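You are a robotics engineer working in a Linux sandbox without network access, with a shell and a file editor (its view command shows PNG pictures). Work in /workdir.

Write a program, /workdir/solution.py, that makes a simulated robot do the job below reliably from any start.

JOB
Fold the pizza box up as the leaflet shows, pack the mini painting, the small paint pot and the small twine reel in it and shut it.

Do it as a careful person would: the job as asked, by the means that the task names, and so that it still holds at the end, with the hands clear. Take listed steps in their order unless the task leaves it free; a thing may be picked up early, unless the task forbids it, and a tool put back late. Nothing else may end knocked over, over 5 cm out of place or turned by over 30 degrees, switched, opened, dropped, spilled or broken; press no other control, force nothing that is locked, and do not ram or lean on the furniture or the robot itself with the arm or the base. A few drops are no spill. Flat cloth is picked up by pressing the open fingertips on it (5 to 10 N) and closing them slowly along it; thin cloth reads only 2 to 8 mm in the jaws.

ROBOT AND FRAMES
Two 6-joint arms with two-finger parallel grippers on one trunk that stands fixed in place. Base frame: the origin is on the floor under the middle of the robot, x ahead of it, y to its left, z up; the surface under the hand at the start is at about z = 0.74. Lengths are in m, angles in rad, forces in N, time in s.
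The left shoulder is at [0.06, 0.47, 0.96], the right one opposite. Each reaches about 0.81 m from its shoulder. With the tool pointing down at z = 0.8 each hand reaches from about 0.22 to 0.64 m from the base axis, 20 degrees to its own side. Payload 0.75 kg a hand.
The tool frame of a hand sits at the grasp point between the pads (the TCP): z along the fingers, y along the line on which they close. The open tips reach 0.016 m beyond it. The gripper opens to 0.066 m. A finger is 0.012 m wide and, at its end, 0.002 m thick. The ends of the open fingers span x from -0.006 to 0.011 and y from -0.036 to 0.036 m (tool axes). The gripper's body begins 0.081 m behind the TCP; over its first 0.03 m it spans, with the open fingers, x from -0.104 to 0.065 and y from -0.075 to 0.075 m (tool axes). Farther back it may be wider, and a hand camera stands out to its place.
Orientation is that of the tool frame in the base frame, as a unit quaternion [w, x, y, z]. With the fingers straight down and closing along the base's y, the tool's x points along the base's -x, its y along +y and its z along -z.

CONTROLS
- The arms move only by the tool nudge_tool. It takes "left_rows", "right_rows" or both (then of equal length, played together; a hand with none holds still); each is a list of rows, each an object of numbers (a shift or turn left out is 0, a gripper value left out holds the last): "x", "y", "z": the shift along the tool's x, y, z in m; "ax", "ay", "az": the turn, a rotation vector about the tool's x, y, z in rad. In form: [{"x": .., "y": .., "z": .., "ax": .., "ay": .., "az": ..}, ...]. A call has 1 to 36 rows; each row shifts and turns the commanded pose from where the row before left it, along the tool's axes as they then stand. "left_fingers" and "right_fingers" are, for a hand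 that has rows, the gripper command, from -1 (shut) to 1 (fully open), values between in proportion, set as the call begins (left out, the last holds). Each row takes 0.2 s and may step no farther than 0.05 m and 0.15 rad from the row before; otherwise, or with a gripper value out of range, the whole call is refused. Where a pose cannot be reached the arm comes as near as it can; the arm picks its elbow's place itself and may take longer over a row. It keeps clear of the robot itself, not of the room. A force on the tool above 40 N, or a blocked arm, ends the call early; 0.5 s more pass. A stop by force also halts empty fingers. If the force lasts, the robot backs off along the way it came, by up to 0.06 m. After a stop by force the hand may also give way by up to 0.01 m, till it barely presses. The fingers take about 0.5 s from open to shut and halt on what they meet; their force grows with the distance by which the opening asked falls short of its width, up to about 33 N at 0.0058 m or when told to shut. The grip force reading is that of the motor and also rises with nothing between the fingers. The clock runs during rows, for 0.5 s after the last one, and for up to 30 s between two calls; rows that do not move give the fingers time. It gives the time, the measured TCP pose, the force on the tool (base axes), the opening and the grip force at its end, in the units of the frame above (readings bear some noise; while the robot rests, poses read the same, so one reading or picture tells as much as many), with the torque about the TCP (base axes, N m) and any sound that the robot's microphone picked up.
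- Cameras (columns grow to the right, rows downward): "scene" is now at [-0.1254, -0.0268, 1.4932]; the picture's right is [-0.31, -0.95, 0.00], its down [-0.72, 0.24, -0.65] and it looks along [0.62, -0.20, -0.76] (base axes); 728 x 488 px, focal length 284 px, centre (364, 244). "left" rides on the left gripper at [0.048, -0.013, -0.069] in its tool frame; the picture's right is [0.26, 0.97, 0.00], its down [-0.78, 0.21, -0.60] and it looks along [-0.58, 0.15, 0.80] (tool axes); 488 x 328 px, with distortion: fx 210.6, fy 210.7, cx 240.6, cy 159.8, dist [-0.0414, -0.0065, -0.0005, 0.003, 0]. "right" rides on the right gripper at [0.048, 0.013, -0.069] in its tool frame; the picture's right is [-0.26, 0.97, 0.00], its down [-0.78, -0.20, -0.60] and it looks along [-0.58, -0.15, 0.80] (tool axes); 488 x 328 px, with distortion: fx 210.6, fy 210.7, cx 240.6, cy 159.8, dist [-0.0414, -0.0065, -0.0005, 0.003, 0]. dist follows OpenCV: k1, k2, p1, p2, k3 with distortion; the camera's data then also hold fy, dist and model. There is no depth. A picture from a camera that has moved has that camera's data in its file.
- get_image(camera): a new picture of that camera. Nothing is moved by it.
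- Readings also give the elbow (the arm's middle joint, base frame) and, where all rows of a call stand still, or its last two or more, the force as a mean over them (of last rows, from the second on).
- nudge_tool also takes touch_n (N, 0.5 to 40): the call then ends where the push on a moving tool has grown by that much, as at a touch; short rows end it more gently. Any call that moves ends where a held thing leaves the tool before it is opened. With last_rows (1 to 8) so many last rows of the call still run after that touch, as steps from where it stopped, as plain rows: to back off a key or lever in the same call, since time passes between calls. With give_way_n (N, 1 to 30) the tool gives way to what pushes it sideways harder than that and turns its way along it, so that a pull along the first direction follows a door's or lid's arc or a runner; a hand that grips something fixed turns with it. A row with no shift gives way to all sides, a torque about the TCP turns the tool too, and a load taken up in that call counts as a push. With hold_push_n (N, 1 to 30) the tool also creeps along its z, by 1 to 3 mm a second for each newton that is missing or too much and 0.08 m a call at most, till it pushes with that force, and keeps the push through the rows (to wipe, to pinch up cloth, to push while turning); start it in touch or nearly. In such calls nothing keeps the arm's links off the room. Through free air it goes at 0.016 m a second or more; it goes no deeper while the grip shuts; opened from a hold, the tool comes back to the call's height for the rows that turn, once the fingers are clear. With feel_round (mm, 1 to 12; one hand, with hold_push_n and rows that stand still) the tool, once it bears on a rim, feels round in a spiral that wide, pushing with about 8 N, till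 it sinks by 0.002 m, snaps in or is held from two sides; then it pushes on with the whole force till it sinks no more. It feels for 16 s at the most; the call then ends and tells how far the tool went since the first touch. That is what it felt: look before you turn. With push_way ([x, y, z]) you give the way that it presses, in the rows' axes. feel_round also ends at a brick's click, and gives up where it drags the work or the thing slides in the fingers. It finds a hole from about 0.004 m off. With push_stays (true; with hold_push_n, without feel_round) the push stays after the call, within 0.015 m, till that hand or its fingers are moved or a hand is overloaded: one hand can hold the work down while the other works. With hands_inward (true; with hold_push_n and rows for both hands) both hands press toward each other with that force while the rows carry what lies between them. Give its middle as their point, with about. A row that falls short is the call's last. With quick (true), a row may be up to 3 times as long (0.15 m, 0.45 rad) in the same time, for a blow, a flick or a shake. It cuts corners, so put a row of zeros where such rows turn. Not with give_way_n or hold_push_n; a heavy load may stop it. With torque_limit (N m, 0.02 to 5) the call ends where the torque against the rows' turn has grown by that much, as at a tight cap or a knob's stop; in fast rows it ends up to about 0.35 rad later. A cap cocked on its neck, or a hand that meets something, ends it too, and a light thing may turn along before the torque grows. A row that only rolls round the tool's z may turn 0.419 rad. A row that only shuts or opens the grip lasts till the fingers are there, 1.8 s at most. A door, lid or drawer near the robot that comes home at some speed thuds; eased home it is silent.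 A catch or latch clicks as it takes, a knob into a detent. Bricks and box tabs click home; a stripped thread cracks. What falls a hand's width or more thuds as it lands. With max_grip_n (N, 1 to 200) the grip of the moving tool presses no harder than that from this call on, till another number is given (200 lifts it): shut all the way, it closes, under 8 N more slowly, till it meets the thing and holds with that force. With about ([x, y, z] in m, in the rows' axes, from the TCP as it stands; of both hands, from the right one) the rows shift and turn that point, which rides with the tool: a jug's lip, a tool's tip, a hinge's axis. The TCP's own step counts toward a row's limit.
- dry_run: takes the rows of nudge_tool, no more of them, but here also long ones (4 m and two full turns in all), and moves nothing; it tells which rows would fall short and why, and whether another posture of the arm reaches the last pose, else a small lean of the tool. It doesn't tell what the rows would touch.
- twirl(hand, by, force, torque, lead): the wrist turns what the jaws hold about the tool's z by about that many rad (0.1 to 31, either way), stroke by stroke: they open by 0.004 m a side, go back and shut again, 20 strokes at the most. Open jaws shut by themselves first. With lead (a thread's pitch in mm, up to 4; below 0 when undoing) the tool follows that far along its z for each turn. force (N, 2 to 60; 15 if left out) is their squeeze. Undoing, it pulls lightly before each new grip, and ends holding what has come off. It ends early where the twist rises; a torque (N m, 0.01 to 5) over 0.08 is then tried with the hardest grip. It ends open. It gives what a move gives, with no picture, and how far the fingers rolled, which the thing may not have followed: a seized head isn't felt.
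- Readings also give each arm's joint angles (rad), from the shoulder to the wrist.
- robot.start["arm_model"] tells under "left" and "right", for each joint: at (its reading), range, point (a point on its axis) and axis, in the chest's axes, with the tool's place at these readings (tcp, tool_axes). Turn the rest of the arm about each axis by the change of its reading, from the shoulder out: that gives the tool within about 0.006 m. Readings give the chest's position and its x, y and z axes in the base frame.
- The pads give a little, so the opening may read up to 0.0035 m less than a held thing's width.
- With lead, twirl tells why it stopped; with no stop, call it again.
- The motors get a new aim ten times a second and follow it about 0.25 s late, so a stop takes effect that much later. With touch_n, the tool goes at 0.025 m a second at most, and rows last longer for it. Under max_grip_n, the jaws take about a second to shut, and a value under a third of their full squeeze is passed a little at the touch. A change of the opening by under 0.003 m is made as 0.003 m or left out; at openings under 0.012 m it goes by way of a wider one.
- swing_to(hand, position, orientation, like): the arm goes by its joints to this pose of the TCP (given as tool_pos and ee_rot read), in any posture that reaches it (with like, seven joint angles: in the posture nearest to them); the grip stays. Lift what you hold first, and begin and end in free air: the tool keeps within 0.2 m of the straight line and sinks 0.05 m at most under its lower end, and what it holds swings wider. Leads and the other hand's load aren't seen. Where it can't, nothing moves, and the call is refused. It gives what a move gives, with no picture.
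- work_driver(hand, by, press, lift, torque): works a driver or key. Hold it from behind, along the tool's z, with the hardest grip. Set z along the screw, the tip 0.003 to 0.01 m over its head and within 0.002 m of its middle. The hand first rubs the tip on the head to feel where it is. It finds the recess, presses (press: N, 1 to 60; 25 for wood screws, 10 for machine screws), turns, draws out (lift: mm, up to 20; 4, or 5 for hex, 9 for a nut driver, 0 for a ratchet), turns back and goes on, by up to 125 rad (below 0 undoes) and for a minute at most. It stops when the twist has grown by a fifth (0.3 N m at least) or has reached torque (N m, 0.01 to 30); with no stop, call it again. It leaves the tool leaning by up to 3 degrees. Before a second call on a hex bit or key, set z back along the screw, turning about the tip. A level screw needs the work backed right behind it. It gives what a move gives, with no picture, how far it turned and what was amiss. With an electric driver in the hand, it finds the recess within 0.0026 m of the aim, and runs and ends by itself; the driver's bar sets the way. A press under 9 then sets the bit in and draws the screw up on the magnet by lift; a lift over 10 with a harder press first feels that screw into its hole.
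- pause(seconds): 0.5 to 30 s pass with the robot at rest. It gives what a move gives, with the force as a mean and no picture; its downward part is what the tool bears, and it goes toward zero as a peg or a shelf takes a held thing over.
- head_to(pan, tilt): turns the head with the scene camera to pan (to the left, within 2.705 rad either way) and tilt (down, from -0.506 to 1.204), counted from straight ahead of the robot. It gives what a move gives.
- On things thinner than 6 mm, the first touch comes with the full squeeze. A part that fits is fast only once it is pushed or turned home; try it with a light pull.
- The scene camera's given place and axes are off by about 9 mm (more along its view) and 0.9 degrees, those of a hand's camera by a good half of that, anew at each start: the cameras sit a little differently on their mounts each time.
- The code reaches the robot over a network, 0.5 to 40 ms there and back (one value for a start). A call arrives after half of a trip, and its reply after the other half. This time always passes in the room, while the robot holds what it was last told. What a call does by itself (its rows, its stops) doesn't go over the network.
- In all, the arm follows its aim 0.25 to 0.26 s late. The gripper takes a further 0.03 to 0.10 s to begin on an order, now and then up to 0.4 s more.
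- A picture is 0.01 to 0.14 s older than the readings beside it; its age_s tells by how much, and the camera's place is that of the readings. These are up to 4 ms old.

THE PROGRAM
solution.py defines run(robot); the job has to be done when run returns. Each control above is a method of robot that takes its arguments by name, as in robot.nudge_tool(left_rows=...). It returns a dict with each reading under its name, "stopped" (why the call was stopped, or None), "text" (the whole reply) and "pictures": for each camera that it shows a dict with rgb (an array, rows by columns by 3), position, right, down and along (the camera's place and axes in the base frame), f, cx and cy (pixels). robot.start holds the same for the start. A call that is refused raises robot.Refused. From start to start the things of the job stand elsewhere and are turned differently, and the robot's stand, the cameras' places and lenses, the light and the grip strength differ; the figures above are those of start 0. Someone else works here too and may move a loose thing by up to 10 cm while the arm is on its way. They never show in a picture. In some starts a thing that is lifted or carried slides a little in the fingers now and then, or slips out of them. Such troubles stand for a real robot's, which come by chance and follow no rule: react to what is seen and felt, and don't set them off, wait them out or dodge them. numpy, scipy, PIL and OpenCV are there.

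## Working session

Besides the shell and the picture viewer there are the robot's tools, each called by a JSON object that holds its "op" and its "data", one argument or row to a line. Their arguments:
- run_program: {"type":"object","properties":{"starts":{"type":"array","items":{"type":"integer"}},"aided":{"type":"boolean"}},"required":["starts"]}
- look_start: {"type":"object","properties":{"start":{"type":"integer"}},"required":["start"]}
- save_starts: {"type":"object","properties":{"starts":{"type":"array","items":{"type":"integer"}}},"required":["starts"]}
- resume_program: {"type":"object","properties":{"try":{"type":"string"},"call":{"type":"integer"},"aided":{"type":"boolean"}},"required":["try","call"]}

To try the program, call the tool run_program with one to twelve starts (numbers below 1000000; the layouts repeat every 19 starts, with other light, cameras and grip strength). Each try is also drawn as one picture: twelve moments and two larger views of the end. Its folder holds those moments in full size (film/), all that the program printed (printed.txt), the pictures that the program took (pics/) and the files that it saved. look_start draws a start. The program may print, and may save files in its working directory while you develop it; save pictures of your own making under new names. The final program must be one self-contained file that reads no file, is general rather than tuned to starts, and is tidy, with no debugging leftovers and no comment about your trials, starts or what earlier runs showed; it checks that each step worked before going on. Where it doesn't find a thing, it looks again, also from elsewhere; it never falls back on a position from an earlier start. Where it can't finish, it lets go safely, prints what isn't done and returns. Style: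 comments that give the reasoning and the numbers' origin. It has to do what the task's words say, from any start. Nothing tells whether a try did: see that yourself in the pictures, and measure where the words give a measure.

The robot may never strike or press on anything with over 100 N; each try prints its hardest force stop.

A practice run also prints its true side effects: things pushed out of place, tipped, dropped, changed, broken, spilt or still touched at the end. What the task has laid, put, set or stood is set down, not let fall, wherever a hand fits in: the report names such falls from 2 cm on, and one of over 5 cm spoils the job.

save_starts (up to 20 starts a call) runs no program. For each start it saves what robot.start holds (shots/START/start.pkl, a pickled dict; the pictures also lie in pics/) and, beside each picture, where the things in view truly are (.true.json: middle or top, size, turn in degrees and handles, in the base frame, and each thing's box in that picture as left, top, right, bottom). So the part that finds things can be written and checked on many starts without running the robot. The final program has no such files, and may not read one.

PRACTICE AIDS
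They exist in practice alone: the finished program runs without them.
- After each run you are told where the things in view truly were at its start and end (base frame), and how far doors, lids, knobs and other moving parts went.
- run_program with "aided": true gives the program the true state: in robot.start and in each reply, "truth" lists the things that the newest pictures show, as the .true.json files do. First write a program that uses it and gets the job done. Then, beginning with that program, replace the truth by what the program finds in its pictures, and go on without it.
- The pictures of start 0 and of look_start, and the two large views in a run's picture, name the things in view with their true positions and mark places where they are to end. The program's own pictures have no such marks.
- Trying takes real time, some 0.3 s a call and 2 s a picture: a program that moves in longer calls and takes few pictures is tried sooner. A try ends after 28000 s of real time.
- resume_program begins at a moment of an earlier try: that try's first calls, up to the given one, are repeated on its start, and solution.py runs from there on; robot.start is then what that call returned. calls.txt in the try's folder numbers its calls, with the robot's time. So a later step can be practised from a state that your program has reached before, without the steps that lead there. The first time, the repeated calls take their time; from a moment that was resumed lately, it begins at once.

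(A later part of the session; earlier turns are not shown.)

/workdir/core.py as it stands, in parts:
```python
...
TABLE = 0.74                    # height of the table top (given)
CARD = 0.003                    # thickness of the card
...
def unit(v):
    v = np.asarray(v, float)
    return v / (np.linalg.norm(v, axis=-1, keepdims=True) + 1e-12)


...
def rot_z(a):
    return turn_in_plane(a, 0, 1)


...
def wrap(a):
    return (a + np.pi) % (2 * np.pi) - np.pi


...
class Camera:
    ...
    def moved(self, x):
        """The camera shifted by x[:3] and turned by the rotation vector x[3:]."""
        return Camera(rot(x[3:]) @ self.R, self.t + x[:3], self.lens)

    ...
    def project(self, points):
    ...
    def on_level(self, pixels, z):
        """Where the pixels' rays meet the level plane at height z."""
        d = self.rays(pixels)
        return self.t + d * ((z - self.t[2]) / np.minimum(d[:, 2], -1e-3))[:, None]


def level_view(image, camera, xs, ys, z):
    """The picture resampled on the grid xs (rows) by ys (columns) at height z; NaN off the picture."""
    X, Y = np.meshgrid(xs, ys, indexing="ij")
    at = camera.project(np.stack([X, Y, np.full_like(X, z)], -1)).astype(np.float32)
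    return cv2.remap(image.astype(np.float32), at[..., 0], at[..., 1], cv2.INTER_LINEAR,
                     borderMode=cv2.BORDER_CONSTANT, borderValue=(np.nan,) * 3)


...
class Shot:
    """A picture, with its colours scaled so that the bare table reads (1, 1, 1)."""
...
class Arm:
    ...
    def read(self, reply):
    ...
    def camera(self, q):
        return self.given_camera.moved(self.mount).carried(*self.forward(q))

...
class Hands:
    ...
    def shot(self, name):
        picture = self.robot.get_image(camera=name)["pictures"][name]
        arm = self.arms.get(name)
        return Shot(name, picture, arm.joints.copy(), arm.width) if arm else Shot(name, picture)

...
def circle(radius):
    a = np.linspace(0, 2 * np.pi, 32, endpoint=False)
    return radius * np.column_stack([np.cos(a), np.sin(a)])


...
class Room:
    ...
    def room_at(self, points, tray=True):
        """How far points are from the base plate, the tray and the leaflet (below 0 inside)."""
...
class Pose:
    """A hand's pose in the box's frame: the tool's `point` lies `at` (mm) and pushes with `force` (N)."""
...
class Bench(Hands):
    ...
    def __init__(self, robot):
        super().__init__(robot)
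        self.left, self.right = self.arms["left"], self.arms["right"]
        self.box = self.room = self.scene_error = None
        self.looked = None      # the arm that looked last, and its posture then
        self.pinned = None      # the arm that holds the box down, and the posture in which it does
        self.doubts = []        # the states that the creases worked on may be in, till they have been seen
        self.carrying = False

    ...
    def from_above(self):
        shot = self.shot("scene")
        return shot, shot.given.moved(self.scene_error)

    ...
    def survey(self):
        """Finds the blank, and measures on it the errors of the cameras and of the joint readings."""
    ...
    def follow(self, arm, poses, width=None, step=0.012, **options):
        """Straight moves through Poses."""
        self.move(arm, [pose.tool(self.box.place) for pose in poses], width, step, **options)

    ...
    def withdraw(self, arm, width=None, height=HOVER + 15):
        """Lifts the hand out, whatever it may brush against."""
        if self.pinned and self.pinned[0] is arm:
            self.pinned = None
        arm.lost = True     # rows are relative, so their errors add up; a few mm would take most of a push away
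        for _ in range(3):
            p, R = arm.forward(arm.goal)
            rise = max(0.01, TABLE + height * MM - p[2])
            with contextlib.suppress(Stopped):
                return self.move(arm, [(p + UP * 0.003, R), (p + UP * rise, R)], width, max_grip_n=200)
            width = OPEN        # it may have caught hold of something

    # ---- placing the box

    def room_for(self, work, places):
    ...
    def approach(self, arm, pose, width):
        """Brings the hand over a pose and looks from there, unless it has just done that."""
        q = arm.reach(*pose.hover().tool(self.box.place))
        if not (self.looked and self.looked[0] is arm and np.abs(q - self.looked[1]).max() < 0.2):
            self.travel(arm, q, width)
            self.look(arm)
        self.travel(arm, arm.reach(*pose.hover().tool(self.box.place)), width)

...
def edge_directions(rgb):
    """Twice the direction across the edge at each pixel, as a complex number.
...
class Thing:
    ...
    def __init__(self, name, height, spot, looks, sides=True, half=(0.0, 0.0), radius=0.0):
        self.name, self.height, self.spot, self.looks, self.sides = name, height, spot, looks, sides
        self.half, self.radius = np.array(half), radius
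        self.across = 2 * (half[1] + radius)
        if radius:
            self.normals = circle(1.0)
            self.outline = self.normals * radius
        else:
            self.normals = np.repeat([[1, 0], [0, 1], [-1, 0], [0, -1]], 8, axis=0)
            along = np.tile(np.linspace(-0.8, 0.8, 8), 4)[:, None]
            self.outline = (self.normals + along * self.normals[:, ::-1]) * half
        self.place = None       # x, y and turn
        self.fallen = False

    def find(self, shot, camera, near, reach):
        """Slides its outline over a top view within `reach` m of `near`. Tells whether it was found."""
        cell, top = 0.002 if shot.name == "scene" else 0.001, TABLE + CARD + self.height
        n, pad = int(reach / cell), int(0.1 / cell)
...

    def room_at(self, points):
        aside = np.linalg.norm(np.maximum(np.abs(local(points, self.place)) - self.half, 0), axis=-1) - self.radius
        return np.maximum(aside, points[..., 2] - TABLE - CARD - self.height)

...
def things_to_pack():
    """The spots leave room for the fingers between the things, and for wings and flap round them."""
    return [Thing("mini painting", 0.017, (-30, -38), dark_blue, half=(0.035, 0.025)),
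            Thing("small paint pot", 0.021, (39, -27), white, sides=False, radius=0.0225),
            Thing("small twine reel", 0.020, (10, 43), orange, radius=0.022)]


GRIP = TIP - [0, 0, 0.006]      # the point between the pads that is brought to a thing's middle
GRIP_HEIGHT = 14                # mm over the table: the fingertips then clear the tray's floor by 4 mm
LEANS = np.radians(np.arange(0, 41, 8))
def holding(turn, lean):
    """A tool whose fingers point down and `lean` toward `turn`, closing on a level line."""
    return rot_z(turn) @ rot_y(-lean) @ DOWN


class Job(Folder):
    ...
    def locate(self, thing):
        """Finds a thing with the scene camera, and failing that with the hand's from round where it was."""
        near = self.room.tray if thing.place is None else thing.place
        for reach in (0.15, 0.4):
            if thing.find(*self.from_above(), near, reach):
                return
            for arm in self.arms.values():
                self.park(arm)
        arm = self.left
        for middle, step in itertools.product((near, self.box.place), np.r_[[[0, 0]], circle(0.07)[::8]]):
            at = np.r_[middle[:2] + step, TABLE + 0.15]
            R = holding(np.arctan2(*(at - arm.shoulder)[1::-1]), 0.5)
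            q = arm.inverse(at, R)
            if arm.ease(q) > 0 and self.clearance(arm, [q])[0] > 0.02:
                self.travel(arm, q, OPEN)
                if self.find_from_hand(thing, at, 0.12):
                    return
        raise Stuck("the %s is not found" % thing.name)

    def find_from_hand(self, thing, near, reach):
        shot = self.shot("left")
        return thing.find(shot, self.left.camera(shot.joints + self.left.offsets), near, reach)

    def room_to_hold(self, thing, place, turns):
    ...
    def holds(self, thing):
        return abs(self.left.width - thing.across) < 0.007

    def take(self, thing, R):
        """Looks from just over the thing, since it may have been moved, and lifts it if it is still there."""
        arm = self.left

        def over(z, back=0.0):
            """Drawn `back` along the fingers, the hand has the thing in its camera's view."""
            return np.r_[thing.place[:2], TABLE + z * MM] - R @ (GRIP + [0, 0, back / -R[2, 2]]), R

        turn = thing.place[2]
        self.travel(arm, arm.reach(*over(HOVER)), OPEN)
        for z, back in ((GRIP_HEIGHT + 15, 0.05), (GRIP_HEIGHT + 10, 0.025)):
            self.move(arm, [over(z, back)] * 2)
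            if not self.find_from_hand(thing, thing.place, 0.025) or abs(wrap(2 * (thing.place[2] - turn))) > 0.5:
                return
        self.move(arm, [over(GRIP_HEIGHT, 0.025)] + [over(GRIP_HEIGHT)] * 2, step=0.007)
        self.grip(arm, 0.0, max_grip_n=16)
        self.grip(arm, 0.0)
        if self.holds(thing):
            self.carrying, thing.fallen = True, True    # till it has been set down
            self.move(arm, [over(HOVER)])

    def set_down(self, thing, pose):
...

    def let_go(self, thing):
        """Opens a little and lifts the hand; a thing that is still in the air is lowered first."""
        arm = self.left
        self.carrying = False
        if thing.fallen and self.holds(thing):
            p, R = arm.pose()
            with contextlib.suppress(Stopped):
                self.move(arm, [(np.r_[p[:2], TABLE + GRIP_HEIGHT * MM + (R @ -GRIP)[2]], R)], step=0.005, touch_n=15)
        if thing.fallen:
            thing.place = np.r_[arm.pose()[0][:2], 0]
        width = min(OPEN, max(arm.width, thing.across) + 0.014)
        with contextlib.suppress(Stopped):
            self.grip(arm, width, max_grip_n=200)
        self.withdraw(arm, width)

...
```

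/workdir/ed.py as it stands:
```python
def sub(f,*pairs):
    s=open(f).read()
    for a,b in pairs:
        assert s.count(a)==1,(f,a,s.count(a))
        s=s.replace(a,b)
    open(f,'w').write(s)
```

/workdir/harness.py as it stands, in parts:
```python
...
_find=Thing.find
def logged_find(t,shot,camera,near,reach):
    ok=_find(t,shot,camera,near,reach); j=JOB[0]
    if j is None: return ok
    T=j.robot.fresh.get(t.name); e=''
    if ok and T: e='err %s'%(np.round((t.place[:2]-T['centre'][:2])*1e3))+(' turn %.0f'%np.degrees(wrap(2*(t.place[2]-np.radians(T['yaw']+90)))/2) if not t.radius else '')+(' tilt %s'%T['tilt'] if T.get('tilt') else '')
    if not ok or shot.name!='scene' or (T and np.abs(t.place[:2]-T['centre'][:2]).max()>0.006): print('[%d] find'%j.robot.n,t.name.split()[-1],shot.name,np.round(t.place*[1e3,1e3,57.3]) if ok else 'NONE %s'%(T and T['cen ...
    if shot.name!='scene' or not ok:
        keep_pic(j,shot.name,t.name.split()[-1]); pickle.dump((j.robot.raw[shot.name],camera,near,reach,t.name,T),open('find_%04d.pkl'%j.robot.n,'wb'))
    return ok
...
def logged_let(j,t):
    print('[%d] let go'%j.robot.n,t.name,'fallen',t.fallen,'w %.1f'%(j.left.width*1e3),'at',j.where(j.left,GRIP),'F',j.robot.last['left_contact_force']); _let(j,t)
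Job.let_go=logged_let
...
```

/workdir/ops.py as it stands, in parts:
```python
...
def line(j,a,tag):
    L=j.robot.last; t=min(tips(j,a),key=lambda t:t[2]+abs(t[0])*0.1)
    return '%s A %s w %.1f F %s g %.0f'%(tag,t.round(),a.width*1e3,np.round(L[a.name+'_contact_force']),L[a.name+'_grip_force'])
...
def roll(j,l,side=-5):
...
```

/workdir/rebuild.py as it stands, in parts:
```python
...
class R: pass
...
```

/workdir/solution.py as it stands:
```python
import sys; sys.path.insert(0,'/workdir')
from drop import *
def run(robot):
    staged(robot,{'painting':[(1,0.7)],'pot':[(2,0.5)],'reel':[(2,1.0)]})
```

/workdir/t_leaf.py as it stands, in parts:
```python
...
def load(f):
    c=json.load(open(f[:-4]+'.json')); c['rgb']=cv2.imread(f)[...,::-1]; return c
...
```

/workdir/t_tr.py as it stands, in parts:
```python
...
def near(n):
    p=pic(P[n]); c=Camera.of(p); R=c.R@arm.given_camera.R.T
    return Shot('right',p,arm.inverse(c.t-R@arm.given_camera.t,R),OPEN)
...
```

```bash
cd /workdir && cp core.py solution.py && cut -c1-200 runs/135_start953/log.txt | grep -v "look - " | head -120; wc -l runs/135_start953/log.txt
```

```text
adopted {'far side': 88.7, 'near side': 89.5, 'far front ear': 89.6, 'near front ear': 89.6, 'far back ear': 90.5, 'near back ear': 90.1, 'front': 89.5, 'top': 79.3, 'inner': 99.7, 'back': 35.0, 'lid'
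[908] adopted fS=89 nS=90 fFE=90 nFE=90 fBE=90 nBE=90 F=90 T=79 I=100 B=35 L=9 P=60 [342. -53.  -7.]
   resync l [0. 0. 0.]
   resync r [ 1. -0.  1.]
[916] plan mini painting take turn -173 lean 16 put turn -90 lean 16
[920] find painting left [324. 156.   7.] err [-8. -3.] turn -0
[922] find painting left [325. 157.   6.] err [-7. -2.] turn -1
[926] DROP painting at [-38.4 206.1  57.4]
[929] dropped fS=89 nS=90 fFE=90 nFE=90 fBE=90 nBE=90 F=90 T=79 I=100 B=35 L=9 fW=92 nW=94 P=60 [342. -53.  -7.]
    {'painting': ([0.332, 0.158, 0.752], 0)}
[929] let go mini painting fallen True w 0.0 at [-37.6 206.5  60.3] F [-0.1, -0.1, -3.2]
   resync l [-1.  0. -1.]
[938] plan mini painting take turn -174 lean 16 put turn -90 lean 16
[942] find painting left [324. 156.   5.] err [-8. -2.] turn -1
[944] find painting left [324. 157.   4.] err [-8. -1.] turn -2
[951] look l fBE=95(+4) | at [337. -53.  -7.] err [0.8 0.4 0.1] play 3 share 0.85 0.3s
[954] let go mini painting fallen False w 49.3 at [-33.7 -36.5  10.2] F [-5.4, 10.0, 5.9]
   resync l [-2. -0. -1.]
[960] find painting scene [299. -82.  82.] err [-8. -1.] turn -1
[962] plan small paint pot take turn 30 lean 32 put turn -30 lean 32
[965] find pot left [420. 169.   0.] err [-1.  0.]
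[967] find pot left [422. 170.   0.] err [1. 1.]
[972] DROP pot at [58.4 99.8 73.6]
[975] dropped fS=89 nS=89 fFE=90 nFE=90 fBE=90 nBE=90 F=90 T=79 I=100 B=34 L=8 fW=92 nW=94 P=60 [345. -54.  -7.]
    {'pot': ([0.479, 0.06, 0.762], 80)}
[975] let go small paint pot fallen True w 0.0 at [59.  98.7 73.9] F [1.8, -1.1, -1.2]
   resync l [-1. -2.  1.]
[981] find painting scene [299. -81.  81.] err [-8. -0.] turn -2
[982] find pot scene [294. -92.   0.] err [-185. -152.] tilt 80
[983] plan small paint pot take turn -135 lean 16 put turn -45 lean 16
[986] find pot left NONE [0.479, 0.06, 0.762] 
[986] let go small paint pot fallen True w 65.8 at [-31.4 -30.4  76.1] F [10.6, -17.1, -2.6]
   resync l [ 0.  0. -0.]
[992] find painting scene [299. -82.  81.] err [-8. -1.] turn -2
[993] find pot scene [293. -93.   0.] err [-186. -153.] tilt 80
[994] plan small paint pot take turn -135 lean 32 put turn -30 lean 32
[997] find pot left NONE [0.479, 0.06, 0.762] 
[997] let go small paint pot fallen True w 65.8 at [-23.1 -16.9  78.1] F [7.2, -9.9, -3.7]
   resync l [ 1.  1. -2.]
[1003] find painting scene [299. -81.  82.] err [-8. -0.] turn -1
[1004] find pot scene [293. -92.   0.] err [-186. -152.] tilt 80
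[1005] plan small paint pot take turn -135 lean 32 put turn -30 lean 32
[1008] find pot left NONE [0.479, 0.06, 0.762] 
[1008] let go small paint pot fallen True w 65.8 at [-23.7 -13.9  76.5] F [0.5, -2.3, -3.8]
   resync l [ 0.  2. -3.]
[1014] find painting scene [299. -82.  81.] err [-8. -1.] turn -2
[1015] find pot scene [294. -92.   0.] err [-185. -152.] tilt 80
[1016] plan small paint pot take turn -135 lean 32 put turn -30 lean 32
[1019] find pot left NONE [0.479, 0.06, 0.762] 
[1019] let go small paint pot fallen True w 65.8 at [-21.1 -14.3  78. ] F [9.3, -12.3, -3.5]
   resync l [ 2.  3. -1.]
[1025] find painting scene [299. -81.  81.] err [-8. -0.] turn -2
[1026] find pot scene [294. -91.   0.] err [-185. -151.] tilt 80
[1027] plan small paint pot take turn -135 lean 32 put turn -30 lean 32
[1030] find pot left NONE [0.479, 0.06, 0.762] 
[1030] let go small paint pot fallen True w 65.8 at [-23.4 -13.4  75.9] F [10.2, -12.6, -3.7]
   resync l [-0.  3. -3.]
[1036] find painting scene [299. -82.  81.] err [-8. -1.] turn -2
[1037] find pot scene [293. -92.   0.] err [-186. -152.] tilt 80
[1038] plan small paint pot take turn -135 lean 32 put turn -30 lean 32
[1041] find pot left NONE [0.479, 0.06, 0.762] 
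[1041] let go small paint pot fallen True w 65.8 at [-21.9 -15.9  78.2] F [4.4, -5.6, -2.9]
   resync l [2. 0. 0.]
[1047] find painting scene [299. -81.  82.] err [-8. -0.] turn -1
[1048] find pot scene [293. -91.   0.] err [-186. -151.] tilt 80
[1049] plan small paint pot take turn -135 lean 32 put turn -30 lean 32
[1052] find pot left NONE [0.479, 0.06, 0.762] 
[1052] let go small paint pot fallen True w 65.8 at [-21.7 -13.4  76.7] F [10.5, -13.3, -3.5]
   resync l [ 1.  3. -2.]
[1058] find painting scene [300. -82.  82.] err [-7. -1.] turn -1
[1059] find pot scene [293. -93.   0.] err [-186. -153.] tilt 80
[1060] plan small paint pot take turn -135 lean 32 put turn -30 lean 32
[1063] find pot left NONE [0.479, 0.06, 0.762] 
[1063] let go small paint pot fallen True w 65.8 at [-20.9 -16.4  75.6] F [5.4, -7.9, -4.6]
   resync l [ 2.  1. -1.]
[1069] find painting scene [299. -81.  81.] err [-8. -0.] turn -2
[1070] find pot scene [293. -93.   0.] err [-186. -153.] tilt 80
[1071] plan small paint pot take turn -135 lean 32 put turn -30 lean 32
[1074] find pot left NONE [0.479, 0.06, 0.762] 
[1074] let go small paint pot fallen True w 65.8 at [-20.7 -17.9  76.1] F [9.7, -12.4, -5.1]
   resync l [ 2.  1. -3.]
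[1080] find painting scene [299. -81.  81.] err [-8. -0.] turn -2
[1081] find pot scene [292. -93.   0.] err [-187. -153.] tilt 80
[1082] plan small paint pot take turn -135 lean 32 put turn -30 lean 32
[1085] find pot left NONE [0.479, 0.06, 0.762] 
[1085] let go small paint pot fallen True w 65.8 at [-22.5 -17.   75.9] F [11.0, -13.4, -3.0]
   resync l [ 1.  1. -2.]
[1091] find painting scene [300. -82.  81.] err [-7. -1.] turn -2
[1092] find pot scene [295. -87.   0.] err [-184. -147.] tilt 80
[1093] plan small paint pot take turn -135 lean 32 put turn -30 lean 32
[1096] find pot left NONE [0.479, 0.06, 0.762] 
[1096] let go small paint pot fallen True w 65.8 at [-21.6 -12.5  75.9] F [4.8, -5.3, -3.9]
   resync l [ 0. -1. -2.]
[1102] find painting scene [299. -81.  82.] err [-8. -0.] turn -1
[1103] find pot scene [294. -91.   0.] err [-185. -151.] tilt 80
[1104] plan small paint pot take turn -135 lean 32 put turn -30 lean 32
[1107] find pot left NONE [0.479, 0.06, 0.762] 
[1107] let go small paint pot fallen True w 65.8 at [-21.8 -15.1  77. ] F [2.6, -3.9, -4.0]
   resync l [1. 0. 0.]
[1113] find painting scene [299. -81.  81.] err [-8. -0.] turn -2
[1114] find pot scene [293. -92.   0.] err [-186. -152.] tilt 80
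[1115] plan small paint pot take turn -135 lean 32 put turn -30 lean 32
[1118] find pot left NONE [0.479, 0.06, 0.762] 
[1118] let go small paint pot fallen True w 65.8 at [-22.6 -16.   77.7] F [-1.9, 1.3, -2.8]
Trouble with the packing: the small paint pot is not in the box
   resync l [ 1. -0. -2.]
[1125] find painting scene [300. -82.  81.] err [-7. -1.] turn -2
[1126] find pot scene [294. -91.   0.] err [-185. -151.] tilt 80
[1127] plan small paint pot take turn -135 lean 32 put turn -30 lean 32
[1130] find pot left NONE [0.479, 0.06, 0.762] 
[1130] let go small paint pot fallen True w 65.8 at [-21.  -14.5  81. ] F [6.9, -8.8, -3.2]
   resync l [ 2.  2. -1.]
[1136] find painting scene [299. -81.  82.] err [-8. -0.] turn -1
[1137] find pot scene [292. -92.   0.] err [-187. -152.] tilt 80
[1138] plan small paint pot take turn -135 lean 32 put turn -30 lean 32
[1141] find pot left NONE [0.479, 0.06, 0.762] 
[1141] let go small paint pot fallen True w 65.8 at [-22.8 -15.   76.7] F [9.4, -13.1, -4.4]
   resync l [ 1.  3. -2.]
[1147] find painting scene [299. -81.  81.] err [-8. -0.] turn -2
[1148] find pot scene [292. -93.   0.] err [-187. -153.] tilt 80
353 runs/135_start953/log.txt
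```

View /workdir/runs/135_start953/sheet.png

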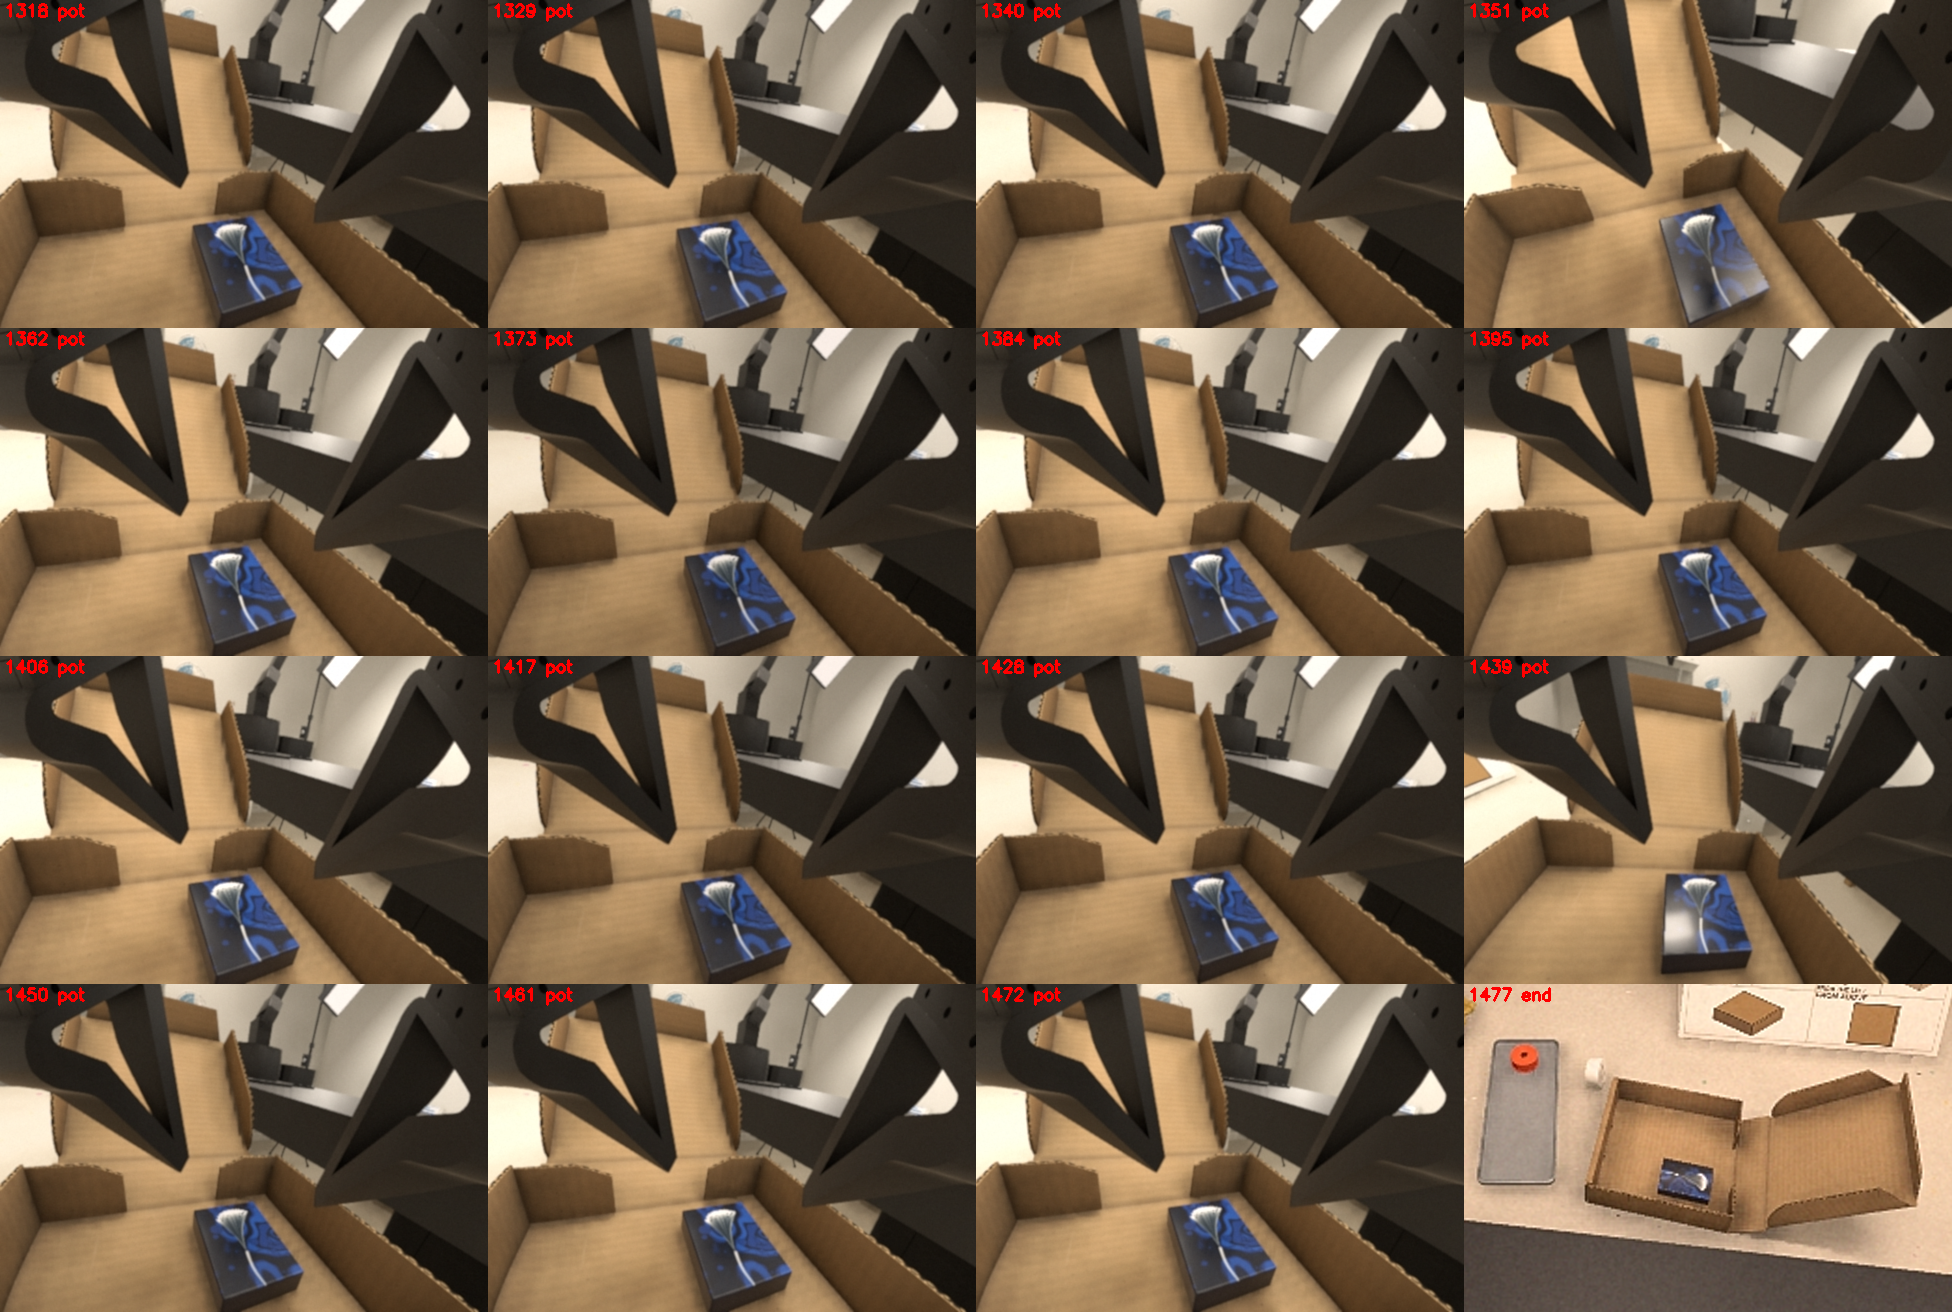

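```bash
cd /workdir && cat ed.py mk.py; sed -n 1,200p src/a_base.py | grep -n -A14 -E "^def (circle|local|level_view|unit)|def on_level|^import|^from"| head -120; cat src/d_room.py
```

```text
def sub(f,*pairs):
    s=open(f).read()
    for a,b in pairs:
        assert s.count(a)==1,(f,a,s.count(a))
        s=s.replace(a,b)
    open(f,'w').write(s)
import glob
open('core.py','w').write(''.join(open(f).read() for f in sorted(glob.glob('src/*.py'))))
7:import collections
8:import contextlib
9:import itertools
10:import re
11-
12:import cv2
13:import numpy as np
14:from scipy.ndimage import map_coordinates
15:from scipy.spatial.transform import Rotation
16-
17-MM = 0.001
18-TABLE = 0.74                    # height of the table top (given)
19-CARD = 0.003                    # thickness of the card
20-HANDS = ("left", "right")
21-UP = np.array([0.0, 0.0, 1.0])
22-
23-
24-class Stuck(Exception):
25-    """A step could not be done; the message says which."""
26-
27-
28-class Stopped(Exception):
29-    """A move ended early or could not be made."""
--
38:def unit(v):
39-    v = np.asarray(v, float)
40-    return v / (np.linalg.norm(v, axis=-1, keepdims=True) + 1e-12)
41-
42-
43-def rot(v):
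44-    """Rotation matrix of a rotation vector."""
45-    return cv2.Rodrigues(np.array(v, float))[0]
46-
47-
48-def rotvec(R):
49-    return Rotation.from_matrix(R).as_rotvec()
50-
51-
52-def turn_in_plane(a, i, j):
--
136:    def on_level(self, pixels, z):
137-        """Where the pixels' rays meet the level plane at height z."""
138-        d = self.rays(pixels)
139-        return self.t + d * ((z - self.t[2]) / np.minimum(d[:, 2], -1e-3))[:, None]
140-
141-
142:def level_view(image, camera, xs, ys, z):
143-    """The picture resampled on the grid xs (rows) by ys (columns) at height z; NaN off the picture."""
144-    X, Y = np.meshgrid(xs, ys, indexing="ij")
145-    at = camera.project(np.stack([X, Y, np.full_like(X, z)], -1)).astype(np.float32)
146-    return cv2.remap(image.astype(np.float32), at[..., 0], at[..., 1], cv2.INTER_LINEAR,
147-                     borderMode=cv2.BORDER_CONSTANT, borderValue=(np.nan,) * 3)
148-
149-
150-def profiles(image, at, tangent, normal, steps):
151-    """Image values across edges: one row an edge point, averaged over 3 px along the edge."""
152-    xy = at[:, None] + normal[:, None] * steps[None, :, None]
153-    return sum(map_coordinates(image, [xy[..., 1] + k * tangent[:, 1:], xy[..., 0] + k * tangent[:, :1]],
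154-                               order=1, mode="nearest") for k in (-1, 0, 1)) / 3
155-
156-


# ---------------------------------------------------------------- the things round the box

PLATE_FRONT, PLATE_TOP = 0.18, 0.845    # the robot keeps its hands this clear of its own base plate
TRAY = np.array([0.135, 0.055])         # half length and width
TRAY_TOP = TABLE + 0.025                # with the things on it
# The leaflet is an A3 sheet that leans back by about 30 degrees. On a top view at FIGURES_AT its two
# large pictures of the shut box measure 63 square cm each; they lie this far behind its foot and
# to the left of its middle.
LEAFLET_HALF, LEAFLET_LEAN, LEAFLET_TOP = 0.21, 30, TABLE + 0.265
FIGURES_AT, FIGURE_AREA, FIGURES = TABLE + 0.04, 0.0063, np.array([[0.0351, 0.101], [0.0295, -0.102]])


def rectangle(half):
    return np.array([[1, 1], [1, -1], [-1, -1], [-1, 1]]) * half


def circle(radius):
    a = np.linspace(0, 2 * np.pi, 32, endpoint=False)
    return radius * np.column_stack([np.cos(a), np.sin(a)])


def turned_shapes(polygons, turns, cell, ring):
    """Templates for best_match: the polygons at each of the turns (degrees), with a ring round them."""
    half = int(max(np.linalg.norm(p, axis=1).max() for p in polygons) / cell) + ring + 2
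    return {turn: ringed(drawn([p @ rot_z(turn)[:2, :2].T for p in polygons], cell, half), ring)
            for turn in np.radians(turns)}


def local(points, place):
    """Horizontal coordinates of points in the frame of a thing at place (x, y, turn)."""
    return (points[..., :2] - place[:2]) @ rot_z(place[2])[:2, :2]


class Room:
    """What the hands and the box have to keep clear of, from a scene picture without the arms."""

    CELL = 0.003
    XS, YS = np.arange(0.1, 0.95, CELL), np.arange(-0.9, 0.7, CELL)

    def __init__(self, shot, camera, box):
        view = level_view(shot.rgb, camera, self.XS, self.YS, TABLE + 0.008)
        light, tint = view.mean(-1), tint_of(view)
        # The tray is bluish grey; whatever else is not bare table may be a thing on it.
        bare = (np.abs(tint) < 0.04) & (light > 0.78)
        votes = ((tint < -0.035) & (light > 0.52) & (light < 0.85)) - 1.0 * bare
        tray, fit = best_match(votes, self.XS, self.YS,
                               turned_shapes([rectangle(TRAY)], range(-90, 90, 2), self.CELL, 4))
        self.tray = tray if fit > 0.45 else None
        self.leaflet = self.find_leaflet(level_view(shot.rgb, camera, self.XS, self.YS, FIGURES_AT))

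        # The table, or what is seen of it, ends at the first row or column with no bare spot.
        ends = (bare[:, np.abs(self.YS - box.place[1]) < 0.5].mean(1) < 0.08) & (self.XS < box.place[0])
        self.near_edge = self.XS[np.flatnonzero(ends).max(initial=0)]
        ends = ((light > 0.75)[np.abs(self.XS - 0.4) < 0.12].mean(0) < 0.3) & (self.YS < box.place[1] - 0.3)
        self.right_edge = self.YS[np.flatnonzero(ends).max(initial=0)]

    def find_leaflet(self, view):
        """The middle of the leaflet's foot and its turn, from the two brown spots most like its pictures."""
        _, _, sizes, middles = cv2.connectedComponentsWithStats((tint_of(view) > 0.12).astype(np.uint8))
        spots = middles[:, ::-1] * self.CELL + [self.XS[0], self.YS[0]]
        scales = np.sqrt(sizes[:, 4] / FIGURE_AREA) * self.CELL
        apart = FIGURES[0] - FIGURES[1]
        # Until they are measured, the camera's errors may scale the view by over a tenth, but all of it alike.
        place, least = None, 0.15
        for left, right in itertools.permutations(np.flatnonzero(np.abs(scales - 1) < 0.3), 2):
            way = spots[left] - spots[right]
            turn = wrap(np.arctan2(*way[::-1]) - np.arctan2(*apart[::-1]))
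            unlike = np.ptp([scales[left], scales[right], np.linalg.norm(way) / np.linalg.norm(apart)])
            if unlike < least and abs(turn) < 0.8:
                place, least = np.r_[spots[left] - rot_z(turn)[:2, :2] @ FIGURES[0], turn], unlike
        return place

    def on_table(self, points):
        return np.minimum(points[..., 0] - self.near_edge, points[..., 1] - self.right_edge)

    @staticmethod
    def from_plate(points):
        z = points[..., 2]      # the flat card passes under it
        return np.where(z > TABLE + 0.012, np.maximum(points[..., 0] - PLATE_FRONT, z - PLATE_TOP), 1.0)

    def room_at(self, points, tray=True):
        """How far points are from the base plate, the tray and the leaflet (below 0 inside)."""
        z = points[..., 2]
        tray = np.maximum((np.abs(local(points, self.tray)) - TRAY).max(-1), z - TRAY_TOP) if tray else 1.0
        behind, aside = np.moveaxis(local(points, self.leaflet), -1, 0)
        leaflet = np.maximum((z - TABLE) * sind(LEAFLET_LEAN) - behind * cosd(LEAFLET_LEAN),
                             np.maximum(np.abs(aside) - LEAFLET_HALF, z - LEAFLET_TOP))
        return np.minimum(self.from_plate(points), np.minimum(tray, leaflet))
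```

```bash
cd /workdir && cp src/g_pack.py old/g_pack_133.py && python3 - <<'E'
from ed import sub
f='src/g_pack.py'
s=open(f).read()
a=s.index('        self.place = None       # x, y and turn'); b=s.index('    def room_at(self, points):')
s=s[:a]+'''        self.place = None       # x, y and turn; on its rim, a disc's turn is that of its axis
        self.fallen = self.on_rim = False

    def find(self, shot, camera, near, reach, others=()):
        """Looks within `reach` m of `near`, but not on the other things. Tells whether it was found."""
        score, place = self.fit(shot, camera, near, reach, others, False)
        on_rim = False
        if self.fallen and self.radius:     # the outline on the rim depends on the place, so it is fitted twice
            _, rough = self.fit(shot, camera, near, reach, others, True)
            fit = self.fit(shot, camera, rough, 0.02, others, True)
            if fit[0] > score:
                (score, place), on_rim = fit, True
        if score < 0.5:     # the things score 0.6 and more, what else is on the table about 0.3
            return False
        self.place, self.on_rim = place, on_rim
        return True

    def silhouette(self, camera, middle, turn):
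        """The outline, with its normals, that a disc on its rim shows on the level of its middle."""
        faces = np.concatenate([np.insert(circle(self.radius), 0, s * self.height / 2, axis=1) for s in (-1, 1)])
        seen = (camera.on_level(camera.project(faces @ rot_z(turn).T + middle), middle[2]) - middle)[:, :2]
        corners = seen[ConvexHull(seen).vertices] @ [1, 1j]
        sides = np.abs(corners - np.roll(corners, 1))
        points = np.interp(np.arange(32) / 32, np.cumsum(sides) / sides.sum(), corners, period=1)
        normals = -1j * (np.roll(points, -1) - np.roll(points, 1))
        return np.c_[points.real, points.imag], unit(np.c_[normals.real, normals.imag])

    def fit(self, shot, camera, near, reach, others, on_rim):
        """Slides its outline over a top view. Returns the best score and where that is."""
        cell, level = 0.002 if shot.name == "scene" else 0.001, TABLE + CARD + (self.radius if on_rim else self.height)
        n, pad = int(reach / cell), int(0.1 / cell)
        steps = np.arange(-n - pad, n + pad + 1) * cell
        rgb = level_view(shot.rgb, camera, near[0] + steps, near[1] + steps, level)
        (coloured, view), edges = self.looks(rgb), edge_directions(rgb)
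        foot = camera.on_level(camera.project(np.r_[near[:2], TABLE + CARD]), level)[0, :2] - near[:2]
        foot = np.clip(foot, -0.035, 0.035) * (self.sides and not on_rim)
        turns = np.radians([0] if self.radius and not on_rim else range(0, 180, 4))
        scores = np.zeros((len(turns), 2 * n + 1, 2 * n + 1), np.float32)

        def slid(image, point):
            i, j = np.clip(np.round(point / cell).astype(int) + pad, 0, 2 * pad)
            return image[i:, j:][:2 * n + 1, :2 * n + 1]

        # A sheen can take a thing's colour away, but not its edges: both count.
        for score, turn in zip(scores, turns):
            shape = (self.silhouette(camera, np.r_[near[:2], level], turn) if on_rim
                     else np.array([self.outline, self.normals]) @ rot_z(turn)[:2, :2].T)
            for point, normal in zip(*shape):
                inner, outer = (slid(view, point + foot * (normal @ foot > 0) + k * cell * normal) for k in (-2, 2))
                along = (slid(edges, point) * complex(*normal).conjugate() ** 2).real
                score += (0.3 * np.nan_to_num(np.clip(inner - outer, -1, 1)) + 0.7 * along) / len(self.outline)
        scores *= cv2.blur(coloured.astype(np.float32), (int(0.036 / cell),) * 2)[pad:-pad, pad:-pad] > 0.03
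        places = np.dstack(np.meshgrid(*(near[:2, None] + steps[pad:-pad]), TABLE, indexing="ij"))
        for other in others:    # the flower on the painting is as white as the pot
            scores *= other.room_at(places) > 0.005
        # The best fit is a plateau some cells wide: take its middle.
        best = np.argwhere(scores > scores.max() - 0.05)
        best = best[np.abs(best - np.unravel_index(scores.argmax(), scores.shape))[:, 1:].max(1) < 6]
        turn = np.angle(np.exp(2j * turns[best[:, 0]]).sum()) / 2
        return scores.max(), np.r_[near[:2] + (best[:, 1:].mean(0) - n) * cell, turn]

'''+s[b:]
open(f,'w').write(s)
sub('src/a_base.py',('from scipy.spatial.transform import','from scipy.spatial import ConvexHull\nfrom scipy.spatial.transform import'))
E
python3 mk.py; cat > t20.py <<'E'
import pickle,glob,json,cv2,numpy as np,time
from core import *
np.set_printoptions(precision=3,suppress=True)
d=pickle.load(open('runs/134_start953/survey.pkl','rb'))[1]
f=sorted(glob.glob('runs/135_start953/pics/*_scene.png'),key=lambda s:int(s.split('/')[-1].split('_')[0]))[12]
p=json.load(open(f[:-4]+'.json')); p['rgb']=cv2.imread(f)[...,::-1].copy()
sh=Shot('scene',p); cam=sh.given.moved(d['scene_error'])
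T=things_to_pack(); print(T[0].find(sh,cam,np.array([0.3,-0.08,0]),0.15),T[0].place)
for t,near in((T[1],[0.41,0.04,0]),(T[2],[0.45,0.1,0])):
  for reach in(0.15,0.4):
    for rim in(False,True):
        t0=time.time(); s,pl=t.fit(sh,cam,np.array(near),reach,T[:1],rim); s2,pl2=t.fit(sh,cam,pl,0.02,T[:1],rim); print(t.name,reach,rim,round(s,2),pl,round(s2,2),pl2,'%.1fs'%(time.time()-t0))
T[1].fallen=True; T[1].find(sh,cam,np.array([0.41,0.04,0]),0.15,T[:1]); t=T[1]
m=np.r_[t.place[:2],TABLE+CARD+t.radius]; o,n=t.silhouette(cam,m,t.place[2])
im=cv2.resize(p['rgb'][...,::-1],None,fx=12,fy=12,interpolation=cv2.INTER_CUBIC)
for a,b in zip(o,n):
    u,v=((cam.project(m+np.r_[x,0])+0.5)*12 for x in(a,a+b*0.003)); cv2.line(im,tuple(u.astype(int).ravel()),tuple(v.astype(int).ravel()),(0,0,255),1)
c=(cam.project(m).ravel()*12).astype(int); cv2.imwrite('tmp/rim.png',im[c[1]-250:c[1]+250,c[0]-300:c[0]+300])
E
python3 t20.py
```

```text
False NoneTraceback (most recent call last):
  File "/workdir/t20.py", line 12, in <module>
    t0=time.time(); s,pl=t.fit(sh,cam,np.array(near),reach,T[:1],rim); s2,pl2=t.fit(sh,cam,pl,0.02,T[:1],rim); print(t.name,reach,rim,round(s,2),pl,round(s2,2),pl2,'%.1fs'%(time.time()-t0))
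                         ~~~~~^^^^^^^^^^^^^^^^^^^^^^^^^^^^^^^^^^^^^^^
  File "/workdir/core.py", line 1989, in fit
    scores *= other.room_at(places) > 0.005
              ~~~~~~~~~~~~~^^^^^^^^
  File "/workdir/core.py", line 1997, in room_at
    aside = np.linalg.norm(np.maximum(np.abs(local(points, self.place)) - self.half, 0), axis=-1) - self.radius
                                             ~~~~~^^^^^^^^^^^^^^^^^^^^
  File "/workdir/core.py", line 946, in local
    return (points[..., :2] - place[:2]) @ rot_z(place[2])[:2, :2]
                              ~~~~~^^^^
TypeError: 'NoneType' object is not subscriptable
```

View /workdir/tmp/rim.png

```text
The path /workdir/tmp/rim.png does not exist. Please provide a valid path.
```

```bash
cd /workdir && sed -i 's/\[0\]))\[12\]/[0]))[-1]/' t20.py && python3 t20.py
```

```text
True [ 0.299 -0.081  1.431]
small paint pot 0.15 False 0.4 [0.476 0.055 0.   ] 0.41 [0.476 0.055 0.   ] 0.0s
small paint pot 0.15 True 0.64 [ 0.496  0.139 -1.418] 0.65 [ 0.494  0.139 -1.484] 0.3s
small paint pot 0.4 False 0.4 [0.476 0.055 0.   ] 0.41 [0.476 0.055 0.   ] 0.1s
small paint pot 0.4 True 0.71 [ 0.49   0.21  -1.484] 0.58 [ 0.487  0.207 -1.482] 0.9s
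small twine reel 0.15 False 0.88 [0.498 0.176 0.   ] 0.88 [0.498 0.177 0.   ] 0.0s
small twine reel 0.15 True 0.95 [0.487 0.174 0.152] 0.96 [0.487 0.174 0.217] 0.3s
small twine reel 0.4 False 0.88 [0.498 0.176 0.   ] 0.88 [0.498 0.177 0.   ] 0.1s
small twine reel 0.4 True 0.95 [0.487 0.174 0.152] 0.96 [0.487 0.174 0.217] 0.9s
```

View /workdir/tmp/rim.png

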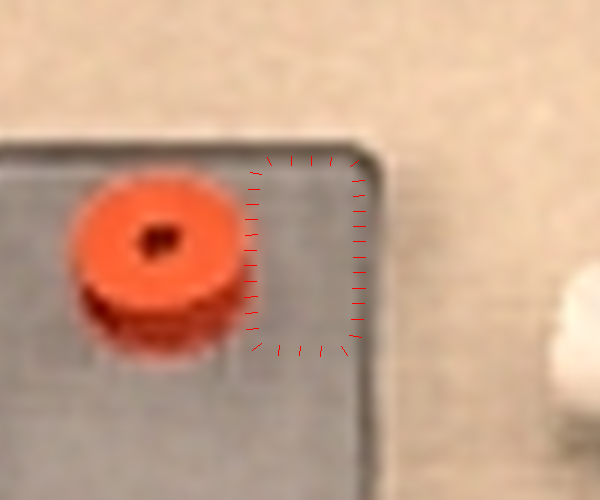

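```bash
cd /workdir && cp old/g_pack_133.py src/g_pack.py && python3 - <<'E'
from ed import sub
sub('src/a_base.py',('from scipy.spatial import ConvexHull\n',''))
sub('src/g_pack.py',
('''        self.fallen = False

    def find(self, shot, camera, near, reach):
        """Slides its outline over a top view within `reach` m of `near`. Tells whether it was found."""
''','''        self.fallen = False     # it was lifted and has not been set down on its spot
        self.tumbled = False    # a disc that has fallen, and may stand on its rim

    def find(self, shot, camera, near, reach, others=()):
        """Slides its outline over a top view within `reach` m of `near`. Tells whether it was found.

        It is not looked for on the `others`: the flower on the painting is as white as the pot."""
'''),
('''        scores *= cv2.blur(coloured.astype(np.float32), (int(0.036 / cell),) * 2)[pad:-pad, pad:-pad] > 0.03
        if scores.max() < 0.5:      # the things score 0.6 and more, what else is on the table about 0.3
            return False
''','''        likely = cv2.blur(coloured.astype(np.float32), (int(0.036 / cell),) * 2)[pad:-pad, pad:-pad] > 0.03
        for other in others:
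            places = np.dstack(np.meshgrid(*(near[:2, None] + steps[pad:-pad]), TABLE, indexing="ij"))
            likely &= other.room_at(places) > 0.005
        scores *= likely
        if scores.max() < 0.5 and self.fallen and self.radius and shot.name == "scene":
            # On its rim it has another outline, but it is still a patch of its colour with none round it.
            view = np.nan_to_num(view)
            inner, outer = ([slid(view, point) for point in circle(radius)] for radius in (0.007, 0.038))
            scores = np.minimum(np.mean(inner, 0) - np.max(outer, 0), 1)[None] * likely
            self.tumbled = True
        if scores.max() < 0.5:      # the things score 0.6 and more, what else is on the table about 0.3
            return False
'''),
('''        near = self.room.tray if thing.place is None else thing.place
        for reach in (0.15, 0.4):
            if thing.find(*self.from_above(), near, reach):
''','''        near = self.room.tray if thing.place is None else thing.place
        found = self.things[:self.things.index(thing)]
        for reach in (0.15, 0.4):
            if thing.find(*self.from_above(), near, reach, found):
'''),
('''self.find_from_hand(thing, at, 0.12):''','''self.find_from_hand(thing, at, 0.12, found):'''),
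('''    def find_from_hand(self, thing, near, reach):
        shot = self.shot("left")
        return thing.find(shot, self.left.camera(shot.joints + self.left.offsets), near, reach)
''','''    def find_from_hand(self, thing, near, reach, others=()):
        shot = self.shot("left")
        return thing.find(shot, self.left.camera(shot.joints + self.left.offsets), near, reach, others)
'''),
('''        return abs(self.left.width - thing.across) < 0.007
''','''        return (thing.height if thing.tumbled else thing.across) - 0.007 < self.left.width < thing.across + 0.007
'''),
('''            if not self.find_from_hand(thing, thing.place, 0.025) or abs(wrap(2 * (thing.place[2] - turn))) > 0.5:
                return
''','''            seen = self.find_from_hand(thing, thing.place, 0.025)
            if not (seen or thing.tumbled) or abs(wrap(2 * (thing.place[2] - turn))) > 0.5:
                return
'''),
('''    def let_go(self, thing):
        """Opens a little and lifts the hand; a thing that is still in the air is lowered first."""
        arm = self.left
        self.carrying = False
''','''    def lay_flat(self, thing, lean):
        """Stands a tumbled disc in the empty front of the box with its axis along u, and pushes it over.

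        The opening tells whether the jaws hold its faces. If it lies flat, the fingertips pass over it."""
        arm, (u, v) = self.left, (-15, 38)
        by_faces = arm.width < thing.across - 0.01
        self.set_down(thing, Pose((u, v, GRIP_HEIGHT - 1), holding(-np.pi / 2 * by_faces, lean), GRIP))
        self.let_go(thing)
        sweep = [Pose((u + along, v, 36), holding(-np.pi / 2, LEANS[2])) for along in (-30, 15)]
        self.approach(arm, sweep[0], 0.0)
        self.follow(arm, sweep, step=0.006)
        thing.fallen, thing.tumbled = True, False

    def let_go(self, thing):
        """Opens a little and lifts the hand; a thing that is still in the air is lowered first."""
        arm = self.left
        if self.carrying and thing.radius and not self.holds(thing):
            thing.tumbled = True
        self.carrying = False
'''),
('''                        with contextlib.suppress(Stopped):
                            self.set_down(thing, pose)
''','''                        with contextlib.suppress(Stopped):
                            if thing.tumbled:
                                self.lay_flat(thing, np.arccos(-R[2, 2]))
                            else:
                                self.set_down(thing, pose)
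'''))
sub('harness.py',('def logged_find(t,shot,camera,near,reach):\n    ok=_find(t,shot,camera,near,reach)','def logged_find(t,shot,camera,near,reach,others=()):\n    ok=_find(t,shot,camera,near,reach,others)'),
("if not ok or shot.name!='scene' or (T","if not ok or t.fallen or shot.name!='scene' or (T"),
("'fallen',t.fallen,","'fallen',t.fallen,'tumbled',t.tumbled,"))
E
python3 mk.py; grep -n "^class Slipped" -A2 core.py; cat > t20.py <<'E'
import pickle,glob,json,cv2,numpy as np,time
from core import *
np.set_printoptions(precision=3,suppress=True)
d=pickle.load(open('runs/134_start953/survey.pkl','rb'))[1]
for k in(-1,-2,-3,-10,-11):
  f=sorted(glob.glob('runs/135_start953/pics/*_scene.png'),key=lambda s:int(s.split('/')[-1].split('_')[0]))[k]
  p=json.load(open(f[:-4]+'.json')); p['rgb']=cv2.imread(f)[...,::-1].copy()
  sh=Shot('scene',p); cam=sh.given.moved(d['scene_error'])
  T=things_to_pack()
  if not T[0].find(sh,cam,np.array([0.3,-0.08,0]),0.15): print('hidden'); continue
  T[1].fallen=True
  for reach in(0.15,0.4):
    t0=time.time(); print(T[1].find(sh,cam,np.array([0.41,0.04,0]),reach,T[:1]),T[1].place,T[1].tumbled,time.time()-t0)
v=level_view(sh.rgb,cam,0.476+np.arange(-25,26)*0.002,0.058+np.arange(-25,26)*0.002,0.764)
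print(np.round(v[::3,::3,2]*100).astype(int))
E
python3 t20.py
```

```text
32:class Slipped(Stopped):
33-    """A move ended early because something left the jaws; the argument is the rest of the move."""
34-
True [0.472 0.063 0.   ] True 0.01247096061706543
True [0.472 0.063 0.   ] True 0.06625533103942871
True [0.472 0.063 0.   ] True 0.011542558670043945
True [0.472 0.063 0.   ] True 0.051372528076171875
True [0.472 0.063 0.   ] True 0.011891603469848633
True [ 0.21  -0.224  0.   ] True 0.05512118339538574
True [0.472 0.063 0.   ] True 0.01314234733581543
True [0.472 0.063 0.   ] True 0.05710268020629883
True [0.472 0.063 0.   ] True 0.012365341186523438
True [0.472 0.063 0.   ] True 0.055553436279296875
[[ 17  16  22  36  58  82  80  85  89  86  94  95  99  96  95  93  91]
 [ 23  19  22  46  59  81  80  82  86  84  86  92  97  98  99  97  90]
 [ 24  21  23  47  58  82  82  70  64  75  75  86  92  95  96  89  90]
 [ 24  27  22  55  62  81  80  61  56  63  71  85  90  91  95  92  92]
 [ 26  25  16  66  64  82  82  85  73  68  71  82  88  95  94  93  92]
 [ 29  27  13  64  68  85  88  89 102  99  96  93  90  94  96  95  89]
 [ 61  46  27  55  91  89  99  82 121 117 116 101  94  94  95  97  92]
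 [111 114 109 101  95  92  97  88 133 130 125 113  96  95  94  99  92]
 [106 107 103 102 101 100  95  92 133 133 134 122  96  94  96  97  92]
 [108 108 104 100 103 101 108 100 132 135 136 114  98  98  98 100  96]
 [108 107 106 101 103 101 109  94 135 137 136 115  98 101 100  99  95]
 [108 109 107 106 106 104 106 111 136 136 134 114 103 101 101  99  95]
 [108 106 107 105 108 105 105 116 130 126 126 108 105 106 104 101  96]
 [105 104 105 106 108 108 106 109 107 109 110 108 105 105 108 102  97]
 [105 105 106 107 107 107 105 108 108 108 109 107 106 106 107 103  99]
 [106 105 107 107 107 106 106 109 106 106 108 107 107 106 108 104 102]
 [107 106 106 105 108 107 107 106 108 105 109 106 106 106 107 104 102]]
```

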